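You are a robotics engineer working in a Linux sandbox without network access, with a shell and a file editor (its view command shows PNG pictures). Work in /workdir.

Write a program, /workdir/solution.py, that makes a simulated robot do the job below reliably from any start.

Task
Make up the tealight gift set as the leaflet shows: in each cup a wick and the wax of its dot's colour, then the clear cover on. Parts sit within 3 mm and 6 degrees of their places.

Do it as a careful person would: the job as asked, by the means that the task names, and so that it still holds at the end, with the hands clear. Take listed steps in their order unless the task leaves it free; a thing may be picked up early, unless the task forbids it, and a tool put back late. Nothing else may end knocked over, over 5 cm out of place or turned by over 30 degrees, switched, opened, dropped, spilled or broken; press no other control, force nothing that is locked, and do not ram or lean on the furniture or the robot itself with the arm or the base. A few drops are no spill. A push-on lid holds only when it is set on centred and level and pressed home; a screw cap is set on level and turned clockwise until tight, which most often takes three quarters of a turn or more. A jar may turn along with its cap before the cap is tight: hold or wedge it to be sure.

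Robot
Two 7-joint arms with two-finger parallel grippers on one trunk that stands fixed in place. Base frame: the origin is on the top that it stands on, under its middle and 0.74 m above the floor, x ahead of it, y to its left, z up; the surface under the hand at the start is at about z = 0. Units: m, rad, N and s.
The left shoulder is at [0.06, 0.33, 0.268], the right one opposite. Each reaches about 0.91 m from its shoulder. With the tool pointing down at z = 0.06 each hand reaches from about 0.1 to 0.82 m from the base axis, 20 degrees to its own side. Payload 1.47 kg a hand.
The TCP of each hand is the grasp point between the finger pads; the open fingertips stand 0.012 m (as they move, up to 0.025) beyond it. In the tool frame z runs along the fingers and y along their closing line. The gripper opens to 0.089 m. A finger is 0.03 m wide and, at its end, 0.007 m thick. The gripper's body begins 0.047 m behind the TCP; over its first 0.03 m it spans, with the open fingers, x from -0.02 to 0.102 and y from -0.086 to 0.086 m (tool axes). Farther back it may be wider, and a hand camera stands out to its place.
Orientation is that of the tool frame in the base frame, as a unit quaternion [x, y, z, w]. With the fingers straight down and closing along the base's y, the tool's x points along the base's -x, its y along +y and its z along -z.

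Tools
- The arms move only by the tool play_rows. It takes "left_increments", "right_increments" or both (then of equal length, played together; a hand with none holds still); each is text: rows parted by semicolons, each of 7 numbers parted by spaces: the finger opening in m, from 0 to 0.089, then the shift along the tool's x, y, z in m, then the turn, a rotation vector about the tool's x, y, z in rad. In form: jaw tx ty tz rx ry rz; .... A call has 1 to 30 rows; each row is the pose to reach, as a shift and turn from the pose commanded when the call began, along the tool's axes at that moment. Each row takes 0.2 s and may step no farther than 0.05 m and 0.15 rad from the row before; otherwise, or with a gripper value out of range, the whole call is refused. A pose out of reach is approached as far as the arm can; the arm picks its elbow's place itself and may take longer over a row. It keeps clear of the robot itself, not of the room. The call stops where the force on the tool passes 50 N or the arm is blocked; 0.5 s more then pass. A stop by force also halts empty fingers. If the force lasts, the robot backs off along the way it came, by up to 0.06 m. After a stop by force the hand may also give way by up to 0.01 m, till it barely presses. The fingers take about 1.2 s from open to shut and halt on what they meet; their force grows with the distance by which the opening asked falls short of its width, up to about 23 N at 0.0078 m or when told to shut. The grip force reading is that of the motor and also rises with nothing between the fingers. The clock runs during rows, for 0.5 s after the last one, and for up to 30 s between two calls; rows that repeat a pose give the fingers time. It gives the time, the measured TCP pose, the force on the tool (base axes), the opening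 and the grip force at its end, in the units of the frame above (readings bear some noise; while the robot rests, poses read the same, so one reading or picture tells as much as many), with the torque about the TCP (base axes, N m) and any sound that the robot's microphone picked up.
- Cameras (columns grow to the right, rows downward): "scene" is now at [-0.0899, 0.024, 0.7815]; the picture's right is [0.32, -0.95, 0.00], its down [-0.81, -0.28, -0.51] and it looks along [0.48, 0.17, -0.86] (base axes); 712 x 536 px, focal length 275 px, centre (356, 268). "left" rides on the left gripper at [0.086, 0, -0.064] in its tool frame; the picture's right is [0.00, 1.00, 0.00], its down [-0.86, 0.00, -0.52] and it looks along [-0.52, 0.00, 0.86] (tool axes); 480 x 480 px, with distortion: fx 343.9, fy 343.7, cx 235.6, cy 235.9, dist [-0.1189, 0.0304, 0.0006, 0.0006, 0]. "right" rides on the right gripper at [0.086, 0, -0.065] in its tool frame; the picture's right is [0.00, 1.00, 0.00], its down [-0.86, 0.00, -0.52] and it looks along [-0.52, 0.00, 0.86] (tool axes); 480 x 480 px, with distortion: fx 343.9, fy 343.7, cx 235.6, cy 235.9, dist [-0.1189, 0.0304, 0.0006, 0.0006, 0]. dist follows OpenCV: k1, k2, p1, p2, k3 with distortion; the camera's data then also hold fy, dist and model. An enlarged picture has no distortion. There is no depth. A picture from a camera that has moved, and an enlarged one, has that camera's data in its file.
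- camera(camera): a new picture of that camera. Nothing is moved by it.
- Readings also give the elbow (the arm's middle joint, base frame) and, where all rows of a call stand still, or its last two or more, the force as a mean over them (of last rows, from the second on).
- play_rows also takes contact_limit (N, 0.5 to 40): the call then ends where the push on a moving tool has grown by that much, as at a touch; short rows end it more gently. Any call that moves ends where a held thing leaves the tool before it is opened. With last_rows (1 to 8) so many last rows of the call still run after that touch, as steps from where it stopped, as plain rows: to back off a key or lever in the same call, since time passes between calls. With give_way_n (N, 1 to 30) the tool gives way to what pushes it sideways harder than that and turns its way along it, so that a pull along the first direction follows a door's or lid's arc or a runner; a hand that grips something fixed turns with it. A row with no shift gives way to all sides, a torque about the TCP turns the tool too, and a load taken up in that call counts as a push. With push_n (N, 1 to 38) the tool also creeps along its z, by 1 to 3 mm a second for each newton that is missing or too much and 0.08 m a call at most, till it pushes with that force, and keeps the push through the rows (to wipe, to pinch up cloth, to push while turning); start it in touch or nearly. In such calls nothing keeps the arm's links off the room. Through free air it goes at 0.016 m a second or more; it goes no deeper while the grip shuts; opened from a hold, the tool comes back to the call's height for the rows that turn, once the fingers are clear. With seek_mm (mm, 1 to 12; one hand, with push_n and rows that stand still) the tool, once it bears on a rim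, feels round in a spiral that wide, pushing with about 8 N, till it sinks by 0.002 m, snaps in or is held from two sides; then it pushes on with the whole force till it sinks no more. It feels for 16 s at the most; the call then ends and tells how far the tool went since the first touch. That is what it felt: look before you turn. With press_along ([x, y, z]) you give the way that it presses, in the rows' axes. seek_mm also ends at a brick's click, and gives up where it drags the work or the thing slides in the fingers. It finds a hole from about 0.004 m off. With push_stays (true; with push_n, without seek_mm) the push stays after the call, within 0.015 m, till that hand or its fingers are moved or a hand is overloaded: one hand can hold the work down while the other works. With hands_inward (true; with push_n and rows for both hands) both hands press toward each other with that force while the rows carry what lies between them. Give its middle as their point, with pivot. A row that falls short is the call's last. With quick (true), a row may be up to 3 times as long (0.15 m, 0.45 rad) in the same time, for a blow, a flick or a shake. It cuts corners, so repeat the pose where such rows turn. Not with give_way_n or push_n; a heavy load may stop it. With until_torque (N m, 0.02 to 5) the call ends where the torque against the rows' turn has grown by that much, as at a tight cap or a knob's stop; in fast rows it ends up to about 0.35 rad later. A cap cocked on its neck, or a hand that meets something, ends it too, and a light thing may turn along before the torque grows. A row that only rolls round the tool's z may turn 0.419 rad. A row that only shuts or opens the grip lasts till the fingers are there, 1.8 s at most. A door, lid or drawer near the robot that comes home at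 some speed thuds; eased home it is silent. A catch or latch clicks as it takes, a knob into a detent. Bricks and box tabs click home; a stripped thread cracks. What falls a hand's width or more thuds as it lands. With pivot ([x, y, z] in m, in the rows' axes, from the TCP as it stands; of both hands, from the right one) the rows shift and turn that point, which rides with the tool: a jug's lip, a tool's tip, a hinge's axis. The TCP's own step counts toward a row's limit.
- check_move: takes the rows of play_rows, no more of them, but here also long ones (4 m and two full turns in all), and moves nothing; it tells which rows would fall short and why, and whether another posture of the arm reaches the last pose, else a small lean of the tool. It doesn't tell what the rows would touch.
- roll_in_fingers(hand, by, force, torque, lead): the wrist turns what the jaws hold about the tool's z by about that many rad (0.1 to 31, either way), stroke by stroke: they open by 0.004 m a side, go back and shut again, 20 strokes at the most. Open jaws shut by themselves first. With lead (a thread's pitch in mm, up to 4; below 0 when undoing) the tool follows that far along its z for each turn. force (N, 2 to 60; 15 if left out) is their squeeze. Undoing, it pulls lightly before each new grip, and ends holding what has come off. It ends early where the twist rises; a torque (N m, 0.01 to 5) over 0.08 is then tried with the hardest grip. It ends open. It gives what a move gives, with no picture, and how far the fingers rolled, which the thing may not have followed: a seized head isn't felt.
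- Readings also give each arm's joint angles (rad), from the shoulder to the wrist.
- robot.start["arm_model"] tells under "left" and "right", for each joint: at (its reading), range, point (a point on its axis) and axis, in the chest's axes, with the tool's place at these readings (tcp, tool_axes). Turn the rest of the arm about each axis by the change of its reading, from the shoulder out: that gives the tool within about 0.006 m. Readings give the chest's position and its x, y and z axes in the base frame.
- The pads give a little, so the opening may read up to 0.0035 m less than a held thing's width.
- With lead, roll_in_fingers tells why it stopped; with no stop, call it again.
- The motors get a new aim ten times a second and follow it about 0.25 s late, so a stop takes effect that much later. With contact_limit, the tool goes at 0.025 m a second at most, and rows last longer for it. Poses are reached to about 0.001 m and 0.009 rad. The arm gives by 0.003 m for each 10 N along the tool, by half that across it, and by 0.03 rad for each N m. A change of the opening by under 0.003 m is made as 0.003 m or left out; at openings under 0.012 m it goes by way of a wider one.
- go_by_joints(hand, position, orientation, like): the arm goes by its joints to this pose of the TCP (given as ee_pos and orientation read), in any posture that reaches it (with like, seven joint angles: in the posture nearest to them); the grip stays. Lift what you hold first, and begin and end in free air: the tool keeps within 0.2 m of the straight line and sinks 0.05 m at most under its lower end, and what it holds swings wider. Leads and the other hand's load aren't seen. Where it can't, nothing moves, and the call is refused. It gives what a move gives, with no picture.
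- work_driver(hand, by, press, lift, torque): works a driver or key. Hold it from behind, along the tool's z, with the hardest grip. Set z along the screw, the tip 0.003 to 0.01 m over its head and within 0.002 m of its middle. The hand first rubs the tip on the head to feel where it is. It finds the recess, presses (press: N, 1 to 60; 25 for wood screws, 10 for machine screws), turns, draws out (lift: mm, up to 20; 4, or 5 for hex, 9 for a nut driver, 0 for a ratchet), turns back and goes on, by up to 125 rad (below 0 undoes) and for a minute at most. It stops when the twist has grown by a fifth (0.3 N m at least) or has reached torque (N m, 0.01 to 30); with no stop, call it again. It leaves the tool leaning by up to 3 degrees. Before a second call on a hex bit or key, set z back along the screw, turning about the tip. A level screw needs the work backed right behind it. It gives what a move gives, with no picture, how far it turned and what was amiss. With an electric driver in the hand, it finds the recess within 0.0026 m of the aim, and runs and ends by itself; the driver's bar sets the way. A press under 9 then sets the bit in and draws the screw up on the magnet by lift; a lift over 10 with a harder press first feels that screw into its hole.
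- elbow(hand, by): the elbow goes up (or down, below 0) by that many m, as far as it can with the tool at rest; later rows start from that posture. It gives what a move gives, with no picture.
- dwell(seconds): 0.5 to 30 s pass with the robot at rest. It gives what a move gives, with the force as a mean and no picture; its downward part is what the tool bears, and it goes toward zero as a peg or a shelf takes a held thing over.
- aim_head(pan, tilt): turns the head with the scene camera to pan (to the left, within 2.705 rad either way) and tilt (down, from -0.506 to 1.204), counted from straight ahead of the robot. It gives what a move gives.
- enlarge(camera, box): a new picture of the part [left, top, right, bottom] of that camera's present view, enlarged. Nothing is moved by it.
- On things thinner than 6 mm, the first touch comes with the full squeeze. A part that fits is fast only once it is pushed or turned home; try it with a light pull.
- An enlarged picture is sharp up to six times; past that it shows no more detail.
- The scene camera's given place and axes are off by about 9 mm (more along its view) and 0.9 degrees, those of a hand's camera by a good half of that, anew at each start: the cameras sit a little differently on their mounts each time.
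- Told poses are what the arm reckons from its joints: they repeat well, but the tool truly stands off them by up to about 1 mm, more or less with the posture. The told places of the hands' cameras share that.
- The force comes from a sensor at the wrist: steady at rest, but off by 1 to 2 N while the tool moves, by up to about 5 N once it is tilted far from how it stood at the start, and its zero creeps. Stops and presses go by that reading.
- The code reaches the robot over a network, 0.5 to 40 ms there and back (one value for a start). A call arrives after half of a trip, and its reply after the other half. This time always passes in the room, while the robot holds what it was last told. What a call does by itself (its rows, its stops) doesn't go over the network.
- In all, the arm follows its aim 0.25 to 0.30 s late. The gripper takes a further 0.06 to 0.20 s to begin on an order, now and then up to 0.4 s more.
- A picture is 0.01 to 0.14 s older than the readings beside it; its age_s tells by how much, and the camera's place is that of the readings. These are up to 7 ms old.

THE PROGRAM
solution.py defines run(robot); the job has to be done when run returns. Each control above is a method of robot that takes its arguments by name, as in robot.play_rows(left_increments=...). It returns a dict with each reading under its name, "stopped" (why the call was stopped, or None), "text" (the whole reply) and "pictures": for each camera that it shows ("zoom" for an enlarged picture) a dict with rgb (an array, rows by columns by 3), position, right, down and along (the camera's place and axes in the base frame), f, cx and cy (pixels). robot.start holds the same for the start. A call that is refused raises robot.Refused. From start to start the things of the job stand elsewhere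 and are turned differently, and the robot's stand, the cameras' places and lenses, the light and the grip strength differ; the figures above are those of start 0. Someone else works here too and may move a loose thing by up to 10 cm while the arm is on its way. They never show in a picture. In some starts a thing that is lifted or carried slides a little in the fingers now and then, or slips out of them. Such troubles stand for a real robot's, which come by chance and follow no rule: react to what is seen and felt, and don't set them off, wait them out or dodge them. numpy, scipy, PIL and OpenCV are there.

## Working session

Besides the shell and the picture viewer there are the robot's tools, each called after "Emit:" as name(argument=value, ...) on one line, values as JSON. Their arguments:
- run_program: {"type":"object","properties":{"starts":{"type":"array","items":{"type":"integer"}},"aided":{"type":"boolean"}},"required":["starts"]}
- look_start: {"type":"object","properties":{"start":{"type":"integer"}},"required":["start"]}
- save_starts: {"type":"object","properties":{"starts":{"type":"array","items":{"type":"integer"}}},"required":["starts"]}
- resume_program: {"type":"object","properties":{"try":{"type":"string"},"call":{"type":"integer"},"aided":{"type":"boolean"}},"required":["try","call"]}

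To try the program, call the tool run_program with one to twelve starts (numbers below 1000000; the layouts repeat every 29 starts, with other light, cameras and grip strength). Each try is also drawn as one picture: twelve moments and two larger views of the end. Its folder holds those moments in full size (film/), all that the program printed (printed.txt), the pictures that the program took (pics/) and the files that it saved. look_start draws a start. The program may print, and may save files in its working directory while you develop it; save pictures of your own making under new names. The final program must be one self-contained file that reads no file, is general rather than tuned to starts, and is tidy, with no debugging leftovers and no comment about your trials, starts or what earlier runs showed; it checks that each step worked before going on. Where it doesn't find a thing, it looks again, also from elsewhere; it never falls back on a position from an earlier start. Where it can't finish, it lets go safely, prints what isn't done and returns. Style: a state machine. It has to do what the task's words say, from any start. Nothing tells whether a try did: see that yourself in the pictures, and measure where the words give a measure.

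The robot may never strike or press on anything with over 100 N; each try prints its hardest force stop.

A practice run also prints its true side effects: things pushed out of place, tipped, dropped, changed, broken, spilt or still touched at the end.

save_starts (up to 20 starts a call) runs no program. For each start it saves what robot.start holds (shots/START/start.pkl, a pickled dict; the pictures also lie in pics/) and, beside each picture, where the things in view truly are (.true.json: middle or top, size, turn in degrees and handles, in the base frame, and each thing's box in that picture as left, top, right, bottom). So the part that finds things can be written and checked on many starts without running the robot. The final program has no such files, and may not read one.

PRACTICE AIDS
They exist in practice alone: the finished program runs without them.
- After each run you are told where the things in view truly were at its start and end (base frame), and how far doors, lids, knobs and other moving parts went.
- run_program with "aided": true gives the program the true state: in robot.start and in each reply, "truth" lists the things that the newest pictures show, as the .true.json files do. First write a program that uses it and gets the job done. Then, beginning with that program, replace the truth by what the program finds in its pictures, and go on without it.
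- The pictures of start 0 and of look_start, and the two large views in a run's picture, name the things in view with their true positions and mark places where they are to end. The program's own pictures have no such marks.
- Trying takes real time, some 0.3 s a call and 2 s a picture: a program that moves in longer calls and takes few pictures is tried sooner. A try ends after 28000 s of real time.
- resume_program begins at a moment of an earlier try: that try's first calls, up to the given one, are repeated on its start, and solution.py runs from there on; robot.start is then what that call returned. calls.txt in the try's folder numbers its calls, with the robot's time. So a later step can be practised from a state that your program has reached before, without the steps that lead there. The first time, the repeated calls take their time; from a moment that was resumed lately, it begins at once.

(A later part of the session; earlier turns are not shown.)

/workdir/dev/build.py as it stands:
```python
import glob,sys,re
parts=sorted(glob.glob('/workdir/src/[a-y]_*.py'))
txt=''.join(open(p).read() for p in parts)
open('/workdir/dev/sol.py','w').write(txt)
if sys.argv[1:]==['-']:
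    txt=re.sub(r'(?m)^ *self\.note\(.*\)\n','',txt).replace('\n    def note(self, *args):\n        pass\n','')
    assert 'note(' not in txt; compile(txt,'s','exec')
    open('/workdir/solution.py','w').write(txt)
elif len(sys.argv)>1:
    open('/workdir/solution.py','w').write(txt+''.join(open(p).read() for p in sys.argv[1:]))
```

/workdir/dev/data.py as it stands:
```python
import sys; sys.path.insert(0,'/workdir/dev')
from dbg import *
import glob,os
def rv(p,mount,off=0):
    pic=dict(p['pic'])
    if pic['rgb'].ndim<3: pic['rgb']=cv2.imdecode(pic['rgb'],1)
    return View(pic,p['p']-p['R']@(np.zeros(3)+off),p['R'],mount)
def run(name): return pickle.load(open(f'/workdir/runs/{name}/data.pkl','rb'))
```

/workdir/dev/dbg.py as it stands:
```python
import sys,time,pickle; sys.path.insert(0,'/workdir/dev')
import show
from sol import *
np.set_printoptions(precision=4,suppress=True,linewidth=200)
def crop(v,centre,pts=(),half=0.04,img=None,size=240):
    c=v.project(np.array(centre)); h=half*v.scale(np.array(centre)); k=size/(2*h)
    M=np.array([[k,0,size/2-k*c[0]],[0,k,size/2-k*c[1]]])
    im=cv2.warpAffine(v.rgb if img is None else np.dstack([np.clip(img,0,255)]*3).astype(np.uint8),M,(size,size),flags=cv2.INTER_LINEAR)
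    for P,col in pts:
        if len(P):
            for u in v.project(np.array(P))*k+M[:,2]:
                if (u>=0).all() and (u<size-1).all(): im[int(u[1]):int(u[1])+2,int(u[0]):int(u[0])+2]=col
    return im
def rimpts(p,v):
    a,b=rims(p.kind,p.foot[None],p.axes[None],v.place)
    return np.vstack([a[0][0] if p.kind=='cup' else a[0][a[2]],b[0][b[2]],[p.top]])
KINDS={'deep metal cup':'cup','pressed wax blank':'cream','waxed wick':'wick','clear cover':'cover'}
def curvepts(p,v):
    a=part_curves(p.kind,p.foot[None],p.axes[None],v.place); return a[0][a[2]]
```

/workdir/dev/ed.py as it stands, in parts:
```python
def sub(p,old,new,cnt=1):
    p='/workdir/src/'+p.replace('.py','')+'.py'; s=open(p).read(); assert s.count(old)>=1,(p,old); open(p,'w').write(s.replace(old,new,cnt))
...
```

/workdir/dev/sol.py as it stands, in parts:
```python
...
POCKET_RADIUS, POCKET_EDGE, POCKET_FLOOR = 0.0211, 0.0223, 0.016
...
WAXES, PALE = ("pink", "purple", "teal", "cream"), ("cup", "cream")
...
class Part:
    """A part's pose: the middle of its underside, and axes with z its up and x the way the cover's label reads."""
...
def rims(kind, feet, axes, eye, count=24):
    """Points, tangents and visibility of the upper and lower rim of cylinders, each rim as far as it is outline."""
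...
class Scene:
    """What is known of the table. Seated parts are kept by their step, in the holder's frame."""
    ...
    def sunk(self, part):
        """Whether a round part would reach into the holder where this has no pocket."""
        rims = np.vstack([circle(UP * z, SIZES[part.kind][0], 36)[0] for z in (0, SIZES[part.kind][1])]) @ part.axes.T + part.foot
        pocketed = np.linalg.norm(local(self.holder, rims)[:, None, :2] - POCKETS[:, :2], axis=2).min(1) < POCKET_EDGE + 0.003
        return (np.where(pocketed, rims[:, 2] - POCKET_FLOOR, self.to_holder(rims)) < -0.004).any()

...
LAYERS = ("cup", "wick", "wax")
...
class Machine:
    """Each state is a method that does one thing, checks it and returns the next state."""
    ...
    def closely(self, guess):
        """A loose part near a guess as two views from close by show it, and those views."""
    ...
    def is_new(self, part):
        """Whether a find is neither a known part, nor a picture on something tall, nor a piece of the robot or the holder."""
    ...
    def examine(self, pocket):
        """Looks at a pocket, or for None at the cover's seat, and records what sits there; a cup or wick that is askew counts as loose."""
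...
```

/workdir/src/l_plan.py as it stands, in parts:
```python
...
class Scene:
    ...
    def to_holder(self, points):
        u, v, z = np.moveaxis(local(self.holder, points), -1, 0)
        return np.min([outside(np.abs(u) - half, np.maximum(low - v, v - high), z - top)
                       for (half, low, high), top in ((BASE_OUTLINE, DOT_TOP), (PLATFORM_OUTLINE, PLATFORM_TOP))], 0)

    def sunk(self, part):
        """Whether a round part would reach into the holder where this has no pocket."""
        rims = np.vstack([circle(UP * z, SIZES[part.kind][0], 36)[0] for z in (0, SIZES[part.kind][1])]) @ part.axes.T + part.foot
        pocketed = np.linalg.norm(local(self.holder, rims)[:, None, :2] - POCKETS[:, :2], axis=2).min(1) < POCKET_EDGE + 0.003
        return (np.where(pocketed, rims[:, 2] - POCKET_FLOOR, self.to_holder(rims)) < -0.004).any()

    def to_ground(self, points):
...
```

```bash
cd /workdir/dev; cat > e1.py <<'E'
from ed import *
sub('l_plan.py','"""Whether a round part would reach into the holder where this has no pocket."""','"""Whether a round part would reach into the leaflet or the basket, or into the holder where this has no pocket."""')
sub('l_plan.py','''        return (np.where(pocketed, rims[:, 2] - POCKET_FLOOR, self.to_holder(rims)) < -0.004).any()
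''','''        in_holder = (np.where(pocketed, rims[:, 2] - POCKET_FLOOR, self.to_holder(rims)) < -0.004).any()
        return in_holder or any(solid(part.middle) < 0.003 for solid in self.obstacles[:-1])
''')
E
cat ed.py; python3 e1.py; cd ..; python3 dev/build.py; ls runs | tail -30; sed -n 130,364p src/l_plan.py
```

```text
def sub(p,old,new,cnt=1):
    p='/workdir/src/'+p.replace('.py','')+'.py'; s=open(p).read(); assert s.count(old)>=1,(p,old); open(p,'w').write(s.replace(old,new,cnt))
def between(p,a,b,new):
    p='/workdir/src/'+p.replace('.py','')+'.py'; s=open(p).read(); i=s.index(a); j=s.index(b,i) if b else len(s); open(p,'w').write(s[:i]+new+s[j:])
028_start308
029_start304
029_start305
030_start305
031_start309
031_start310
031_start311
031_start312
031_start313
031_start314
031_start315
031_start316
031_start317
031_start318
031_start319
031_start320
032_start321
033_start322
033_start323
033_start324
033_start325
033_start326
033_start327
033_start328
033_start329
033_start330
033_start331
034_start322
035_start322
036_start327


def pinch_width(grip):
    return SIZES["cover"][1] - 0.0005 if grip.kind == "cover" and endwise(grip) else PINCH_WIDTH[grip.kind]


def round_grips(kind):
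    """Grips that pinch a round part's axis at some depth under its top, at some inset from the fingertips
    and some offset across the pads, with the part leant in the pads' plane; for a wick also those by its disc.
    """
    depths, insets, offsets, leans = [0.006, 0.003, 0.0095], [0.004], [0, -0.007, 0.007], np.arange(-11, 12) * 0.15
    if kind == "wick":
        depths, insets, offsets = np.arange(0.008, 0.029, 0.004), [0.004, 0.0025], [0, -0.006, 0.006, -0.012, 0.012]
        leans = np.arange(-13, 14) * 0.15
    (radius, height), tip = SIZES[kind], fingertip(PINCH_WIDTH[kind])
    for lean, axes in zip(leans, pointing(0, leans).transpose(0, 2, 1)):
        for depth, inset, offset in product(depths, insets, offsets):
            foot = [offset, 0, tip - inset] - axes[:, 2] * (height - depth)
            disc = foot + axes[:, 2] * DISC_HEIGHT + np.outer([-radius, 0, radius], axes[:, 0])
            if kind != "wick" or outside(np.abs(disc[:, 0]) - 0.015, disc[:, 2] - tip).min() > 0.002:
                yield Part(kind, foot, axes, 0.6 * abs(lean) + 30 * abs(offset) + 25 * abs(depth - depths[0]) + 300 * (insets[0] - inset))
    for offset, side in product(offsets, (0, np.pi)) if kind == "wick" else ():
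        yield Part(kind, np.array([offset, 0, tip + 0.0028]), rot("z", side) @ ACROSS, 1.5 + 30 * abs(offset))


def cover_grips():
    """Grips from above across the middle of the cover, whether it stands, lies on a side or lies on its label."""
    for quarter, lean, spin in product(range(4), np.arange(-1, 4) * 0.15, (0, np.pi)):
        level, depth = pointing(0, lean).T, 0.006 if quarter == 2 else 0.016
        axes = level @ rot("x", quarter * np.pi / 2) @ rot("z", spin)
        middle = UP * (fingertip(PINCH_WIDTH["cover"]) - 0.004) - level[:, 2] * (COVER_HALVES[2 - quarter % 2] - depth)
        yield Part("cover", middle - axes[:, 2] * COVER_HALVES[2], axes, 0.6 * abs(lean))


def grips(part):
    """Ways to hold a part, as its poses in the tool frame with their cost as score, cheapest first."""
    ways = cover_grips() if part.kind == "cover" else round_grips(part.kind)
    return sorted(map(Part.flipped, ways) if part.kind == "cup" and part.tilt > 2.2 else ways, key=lambda grip: grip.score)


def spun(part):
    """Feet, axes and costs of the poses that will do for a part's; the cover's label should keep its direction."""
    if part.kind == "cover":
        axes, costs = part.axes @ rot("z", np.array([0, np.pi])), np.array([0, 2.0])
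    else:
        spins, costs = np.linspace(0, 2 * np.pi, 24, endpoint=False), np.zeros(24)
        axes = rot("z", np.arctan2(part.up[1], part.up[0])) @ rot("y", part.tilt) @ rot("z", spins)
    return np.tile(part.foot, (len(axes), 1)), axes, costs


@dataclass
class Pose:
    """A pose of the tool, a posture that reaches it, and the cost of choosing it."""
    place: np.ndarray
    axes: np.ndarray
    joints: np.ndarray = None
    cost: float = np.inf


class Planner:
    """Chooses grips, viewpoints and routes. Poses that led to a setback are shunned afterwards."""

    def __init__(self, arm, scene):
        self.arm, self.model, self.scene, self.shunned = arm, arm.model, scene, []

    def forearm_cost(self, joints):
        _, _, elbows, wrists = self.model.forward(joints)
        points = np.linspace(wrists, elbows, 6, axis=1)
        gaps = np.min([solid(points) for solid in self.scene.obstacles + [walls]], 0).min(1) - 0.06
        return np.exp(-np.maximum(gaps, 0) / 0.015) + 500 * np.maximum(-gaps, 0)

    def easiest(self, places, axes, costs, bound=MOST_COST):
        """The cheapest of some poses once the arm's strain is added; its cost is infinite if none will do."""
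        best, dislike = Pose(None, None), np.zeros(len(costs))
        for pose in self.shunned:
            dislike += 1.5 * np.exp(-((places - pose.place) ** 2).sum(1) / 0.03 ** 2 - ((axes - pose.axes) ** 2).sum((1, 2)) / 0.3)
        for i in np.argsort(costs + dislike):
            limit = min(bound, best.cost - dislike[i])
            joints, strain = self.model.best(places[i], axes[i]) if costs[i] < limit else (None, np.inf)
            cost = costs[i] + 0.1 * strain
            if cost < limit:
                cost += self.forearm_cost(joints)[0] + 0.06 * abs(joints[6] - self.arm.joints[6])
            if cost < limit:
                best = Pose(places[i], axes[i], joints, cost + dislike[i])
        return best

    def holding(self, poses, grip, opening, lift=0.0, without=None):
        """Places, axes and costs of the tool poses that hold a part, with this grip, at each of its poses.

        A part that is let go may drop by `lift`; for one that is taken, `without`, the way in has to be clear too.
        """
        (feet, axes, costs), spheres = poses, hand_spheres(opening)
        if without:
            spheres = np.vstack([spheres, spheres - [0, 0, APPROACH, 0]])
        tools = axes @ grip.axes.T
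        places = feet - tools @ grip.foot
        lean = np.arccos(np.clip(-tools[:, 2, 2], -1, 1))
        costs = np.where(lean < MOST_LEAN, costs + 0.7 * lean ** 2, np.inf)
        usable = np.isfinite(costs)
        costs[usable] += self.scene.crowding(spheres, places[usable] + UP * lift, tools[usable], 0.004, without)
        return places, tools, costs

    def seating(self, seat, grip, bound=MOST_COST):
        """The tool's pose that sets a held part on its seat, if it can be with the camera looking along the holder."""
        if seat.kind != grip.kind or np.arccos(np.clip(-grip.up[2], -1, 1)) > MOST_SEAT_LEAN:
            return Pose(None, None)
        places, tools, costs = self.holding(spun(seat), grip, release_opening(grip.kind), DROP[grip.kind])
        facing_off = tools[:, :, 0] @ (placed(self.scene.holder, np.zeros(3)) - seat.foot) * -3
        return self.easiest(places, tools, costs + np.maximum(facing_off, 0), min(bound, MOST_SEAT_COST))

    def hovering(self, pose, seat, grip, spheres):
        """A pose over a seating pose; beside it for the cover, where the camera sees most of the holder past it."""
        lift = UP * (HOVER_LEVEL - seat.foot[2])
        if seat.kind != "cover":
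            return self.beside(pose, lift)
        shifts = lift + grid([-0.04, 0, 0.04], [-0.15, -0.12, 0.08, 0.11, 0.14], [0, 0.03]) @ seat.axes.T
        places, axes = pose.place + shifts, np.tile(pose.axes, (len(shifts), 1, 1))
        sights = (placed(self.scene.holder, holder_curves([])[0]) - places[:, None]) @ pose.axes - CAMERA_PLACE
        hidden = distance_to(grip, CAMERA_PLACE + np.multiply.outer(np.linspace(0.1, 0.8, 15), sights)).min(0) < 0.003
        sights = sights @ CAMERA_AXES
        shown = ~hidden & (np.abs(sights[..., :2]).max(2) < 0.68 * sights[..., 2])
        costs = 4 * (1 - shown.mean(1)) + 3 * np.linalg.norm(shifts - lift, axis=1)
        return self.easiest(places, axes, costs + self.scene.crowding(spheres, places, axes, 0.008))

    def rests(self, part):
        """Feet, axes and costs of a part's poses on free spots: such that it stands up, or lying where it can be righted."""
        kind = part.kind
        spots, (safe, lying) = self.scene.free_spots(), RESTING_TILTS.get(kind, (0.7, np.pi / 2))
        tilts = np.r_[-lying, np.linspace(-safe, safe, 7), lying]
        spot, yaw, tilt = grid(range(len(spots)), np.linspace(0, 2 * np.pi, 12, endpoint=False), tilts).T
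        spots, axes = spots[spot.astype(int)], rot("z", yaw) @ rot("x" if kind == "cover" else "y", tilt)
        feet = spots - axes[:, :, 2] * SIZES[kind][1] / 2
        feet[:, 2] = spots[:, 2] + foot_height(kind, axes)
        costs = 0.05 * spot + 2 * np.linalg.norm(spots - part.foot, axis=1) + np.where(np.abs(tilt) > safe, 3.0, 0.6 * (tilt / safe) ** 2)
        if kind == "cover":
            spine = spots + UP * 0.03 + np.multiply.outer(np.linspace(-0.09, 0.09, 7), axes[:, :, 0])
            return feet, axes, costs + 200 * np.maximum(0.06 - self.scene.room(spine).min(0), 0)
        for i in np.flatnonzero(np.abs(tilt) > safe):
            tools = pointing(yaw[i] + np.pi * (tilt[i] < 0), 0.8)[None]
            places = spots[i] + UP * 0.015 - tools[:, :, 2] * 0.03
            costs[i] += self.easiest(places, tools, self.scene.crowding(hand_spheres(approach_opening(kind)), places, tools, 0.004)).cost
        return feet, axes, costs

    def setting_down(self, rests, grip, bound=MOST_COST):
        """The tool's pose that leaves a held part in one of its resting poses."""
        return self.easiest(*self.holding(rests, grip, release_opening(grip.kind), 0.001), bound)

    def picking(self, part, seat):
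        """The tool's pose that takes a part such that it can go on to a seat, if need be by way of a free spot."""
        poses, rests = spun(part), self.rests(part)
        best, bound, direct = Pose(None, None), 2 * MOST_COST, part.tilt < 0.1 and part.kind == seat.kind
        for grip in grips(part):
            left = bound - grip.score
            pose = self.easiest(*self.holding(poses, grip, approach_opening(part.kind), without=part), min(left, MOST_COST))
            if pose.cost < left:
                left = min(left - pose.cost, MOST_COST)
                onward = self.seating(seat, grip, left).cost
                if not np.isfinite(onward) and left > RELAY_COST and not (direct and np.isfinite(best.cost)):
                    onward = RELAY_COST + self.setting_down(rests, grip, left - RELAY_COST).cost + MOST_COST / 2 * direct
                if grip.score + pose.cost + onward < bound:
                    best, bound = pose, grip.score + pose.cost + onward
        return best

    def dragging(self, cover, dip):
        """The tool's pose with the shut fingertips on the cover's top, or `dip` under it, and the shift that gives it most room."""
        ways = circle(0, 0.06, 16)[0]
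        room = self.scene.room(part_spheres(cover)[:, None, :3] + ways, cover)
        blocked = self.scene.to_ground(hull_points(cover)[:, None] + ways + UP * 0.004).min(0) < 0
        way = ways[(room.min(0) + 0.2 * room.mean(0) - 0.015 * blocked).argmax()]
        yaw, lean, along = grid(np.linspace(0, 2 * np.pi, 24, endpoint=False), np.arange(-2, 5) * 0.15, [0, -0.04, 0.04]).T
        axes, spheres = pointing(yaw, lean), hand_spheres(0)
        tips = cover.middle + np.outer(along, cover.axes[:, 0]) + UP * (np.abs(cover.axes[2, 1:]) @ COVER_HALVES[1:] - dip)
        places = tips - axes[:, :, 2] * fingertip(0) + UP * 0.015 * np.abs(axes[:, 2:, 0])
        costs = sum(self.scene.crowding(spheres, places + shift, axes, 0.004, cover) for shift in (0, way)) / 2
        return self.easiest(places, axes, costs + 2 * lean ** 2 + 20 * np.abs(along)), way

    def viewpoint(self, point, spheres, earlier=(), distance=0.2, yaws=None, leans=(0.0, 0.3, -0.25)):
        """A pose from which the camera sees a point, and from another side than the earlier views did."""
        yaws = np.linspace(0, 2 * np.pi, 12, endpoint=False) if yaws is None else yaws
        yaw, lean, back, aside, ahead = grid(yaws, leans, [0, 0.04, 0.09], [0, -0.05, 0.05], [0, 0.04]).T
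        axes = pointing(yaw, lean)
        sights = np.einsum("nij,nj->ni", axes, np.outer(distance + back, CAMERA_AXES[:, 2]) + np.c_[ahead, aside, 0 * back])
        places = point - sights - axes @ CAMERA_PLACE
        costs = 6 * back + 4 * np.abs(aside) + 4 * ahead + 0.6 * np.abs(lean - leans[0]) + 0.02 * ((axes - self.arm.axes) ** 2).sum((1, 2))
        costs += 2 * self.scene.crowding(spheres, places, axes, 0.015)
        line = point - unit(sights)[:, None] * np.linspace(0.04, 0.16, 9)[:, None]
        costs += 3 * (np.min([solid(line) for solid in self.scene.obstacles + [columns]], 0).min(1) < 0.008)
        for view in earlier:
            costs += 3 * np.maximum(1 - np.arccos(np.clip(unit(sights) @ unit(point - view.place), -1, 1)) / 0.8, 0) ** 2
        return self.easiest(places, axes, costs)

    def beside(self, pose, shift):
        """A pose shifted, in the posture nearest to its own; the pose itself if that is out of reach."""
        options = self.model.postures(pose.place + shift, pose.axes)
        if not len(options):
            return pose
        return replace(pose, place=pose.place + shift, joints=options[((options - pose.joints) ** 2).sum(1).argmin()])

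    def route(self, goal, spheres):
        """The postures to pass through to a pose: straight, or higher up, or over the middle of the table; None if none is clear."""
        def rating(route):
            steps, lengths = [], []
            for a, b in zip(route, route[1:]):
                length = np.abs(postures_between(a, b, [1]) - a).max()
                shares = np.linspace(0, 1, int(length / 0.05) + 3)
                steps.extend(postures_between(a, b, shares))
                lengths.extend(np.diff(shares, prepend=0) * length)
            places, axes = self.model.forward(steps)[:2]
            crowding = self.scene.crowding(spheres, places, axes, 0.012) + self.forearm_cost(steps)
            if crowding.max() > max(crowding[0], crowding[-1]) + MOST_COST:
                return np.inf
            return 10 * crowding @ lengths + crowding.max() + 0.3 * len(route) + 3 * places[:, 2].max()

        start = Pose(self.arm.place, self.arm.axes, self.arm.easy_joints())
        routes = []
        for height in (0, 0.14, 0.19, 0.25, 0.32):
            ends = [self.beside(pose, UP * (height - pose.place[2])).joints if height > pose.place[2] + 0.01 else None
                    for pose in (start, goal)]
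            middle = np.array([0.32, np.clip((start.place[1] + goal.place[1]) / 2, -0.1, 0.6), max(height, 0.25)])
            home = np.r_[self.model.best(middle, pointing(np.pi))[0][:6], (start.joints[6] + goal.joints[6]) / 2]
            for way in ([ends[0], ends[1]], [ends[0], home, ends[1]]):
                routes.append([start.joints, *(q for q in way if q is not None), goal.joints])
        ratings = [rating(route) for route in routes]
        return routes[np.argmin(ratings)] if np.isfinite(min(ratings)) else None

    def path(self, route):
        """The tool's places and axes along a route, a row's step apart, with a pause at each corner."""
        rows = []
        for a, b in zip(route, route[1:]):
            share = np.linspace(0, 1, 60)
            places, axes = self.model.forward(postures_between(a, b, share))[:2]
            turns = Rotation.from_matrix(axes[1:] @ axes[:-1].transpose(0, 2, 1)).magnitude()
            progress = np.r_[0, np.cumsum(np.maximum(np.linalg.norm(np.diff(places, axis=0), axis=1) / 0.035, turns / 0.105) + 1e-6)]
            marks = np.interp(np.linspace(0, progress[-1], int(progress[-1]) + 2)[1:], progress, share)
            rows.append(postures_between(a, b, np.r_[marks, 1]))
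```

```bash
cd /workdir/dev; cat > t43.py <<'E'
from data import *
import multiprocessing as mp
cv2.setNumThreads(1)
D=run('028_start308'); X=D['data']
print(X[5]['part'],X[8]['part'])
def P(t): return t if t is None or isinstance(t,Part) else Part(*t)
def job(i):
    d=X[i]; V=[rv(p,D['mount']) for p in d['pics']]
    N=[v for v in V if v.dist.any()]; E=[v for v in V if not v.dist.any()] or N
    m=Machine.__new__(Machine); m.scene=Scene(holder=d['holder'],loose=[P(p) for p in d['loose']],seated={k:P(p) for k,p in d['seated'].items()}); m.look=lambda *a,**k:(N,[E] if k.get('details') else [])
    m.colours=d['colours']; m.step=d['step']; m.steps=[*product(LAYERS,range(4)),('cover',None)]
    if d['state']=='locate':
        g=P(d['part']); f=m.closely(g)[0]; n=P(X[i+1]['part']); m.scene.loose=[]
        return f"locate {g.kind} {((f.middle-n.middle)*1000).round(1)} t{np.degrees(f.tilt):.0f} s{f.score:.2f} was {n.score:.2f} {m.is_new(f) if 0 else ''} {m.scene.sunk(f) if f.kind in PALE else ''}"
    m.begun=set((*LAYERS,'cover')[:(*LAYERS,'cover').index(m.step[0])+1]); m.examine(m.step[1])
    return f"verify {m.step} {m.step in m.scene.seated}"
with mp.Pool(2) as p:
    for o in p.imap(job,[i for i,d in enumerate(X) if d['state'] in('locate','verify')]): print(o)
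E
time python3 t43.py 2>&1 | tail -40
```

```text
('cup', array([0.3453, 0.4632, 0.009 ]), array([[1., 0., 0.],
       [0., 1., 0.],
       [0., 0., 1.]]), np.float64(1.092354952091357)) ('cup', array([0.3458, 0.4639, 0.009 ]), array([[1., 0., 0.],
       [0., 1., 0.],
       [0., 0., 1.]]), np.float64(1.0615315907369525))
locate cup [0.1 0.  0. ] t0 s1.06 was 1.06  False
verify ('cup', 0) True
locate cup [0. 0. 0.] t0 s1.06 was 1.06  False
verify ('cup', 1) True
locate cup [ 0. -0.  0.] t0 s1.06 was 1.06  False
verify ('cup', 2) True
locate cup [-0. -0.  0.] t0 s1.02 was 1.02  False
verify ('cup', 3) True
locate wick [-0.  0.  0.] t0 s0.83 was 0.83  
verify ('wick', 0) True
locate wick [-0.  0.  0.] t0 s0.70 was 0.71  
verify ('wick', 1) True
locate wick [0. 0. 0.] t99 s0.85 was 0.85  
locate wick [-0.  0.  0.] t0 s0.84 was 0.83  
verify ('wick', 2) True
locate wick [-0.1 -0.  -0.1] t100 s0.84 was 0.84  
locate wick [-0.  0.  0.] t100 s0.88 was 0.88  
locate wick [-0.  0.  0.] t0 s0.84 was 0.84  
verify ('wick', 3) True
locate pink [-0. -0.  0.] t0 s0.98 was 0.98  
verify ('wax', 0) True
locate cream [-0.  0.  0.] t0 s0.98 was 0.98  False
verify ('wax', 1) True
locate purple [-0.  0.  0.] t0 s0.85 was 0.84  
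verify ('wax', 2) True
locate teal [ 0. -0.  0.] t0 s0.85 was 0.82  
verify ('wax', 3) True
locate cover [ 0.2 -0.1  0.5] t1 s0.95 was 0.95  
verify ('cover', None) True
real	0m27.861s
user	0m47.666s
sys	0m3.599s
```

```bash
cd /workdir; python3 dev/build.py -; python3 -m pyflakes solution.py 2>&1 | head; python3 -c "import solution"; grep -n "note\b\|open(" solution.py | head; wc solution.py; cp solution.py dev/clean_v2.py; rm -rf dev/src_bak10; cp -r src dev/src_bak10
```

```text
python3.13: No module named pyflakes
295:    def open(self):
  2293  14460 117451 solution.py
```

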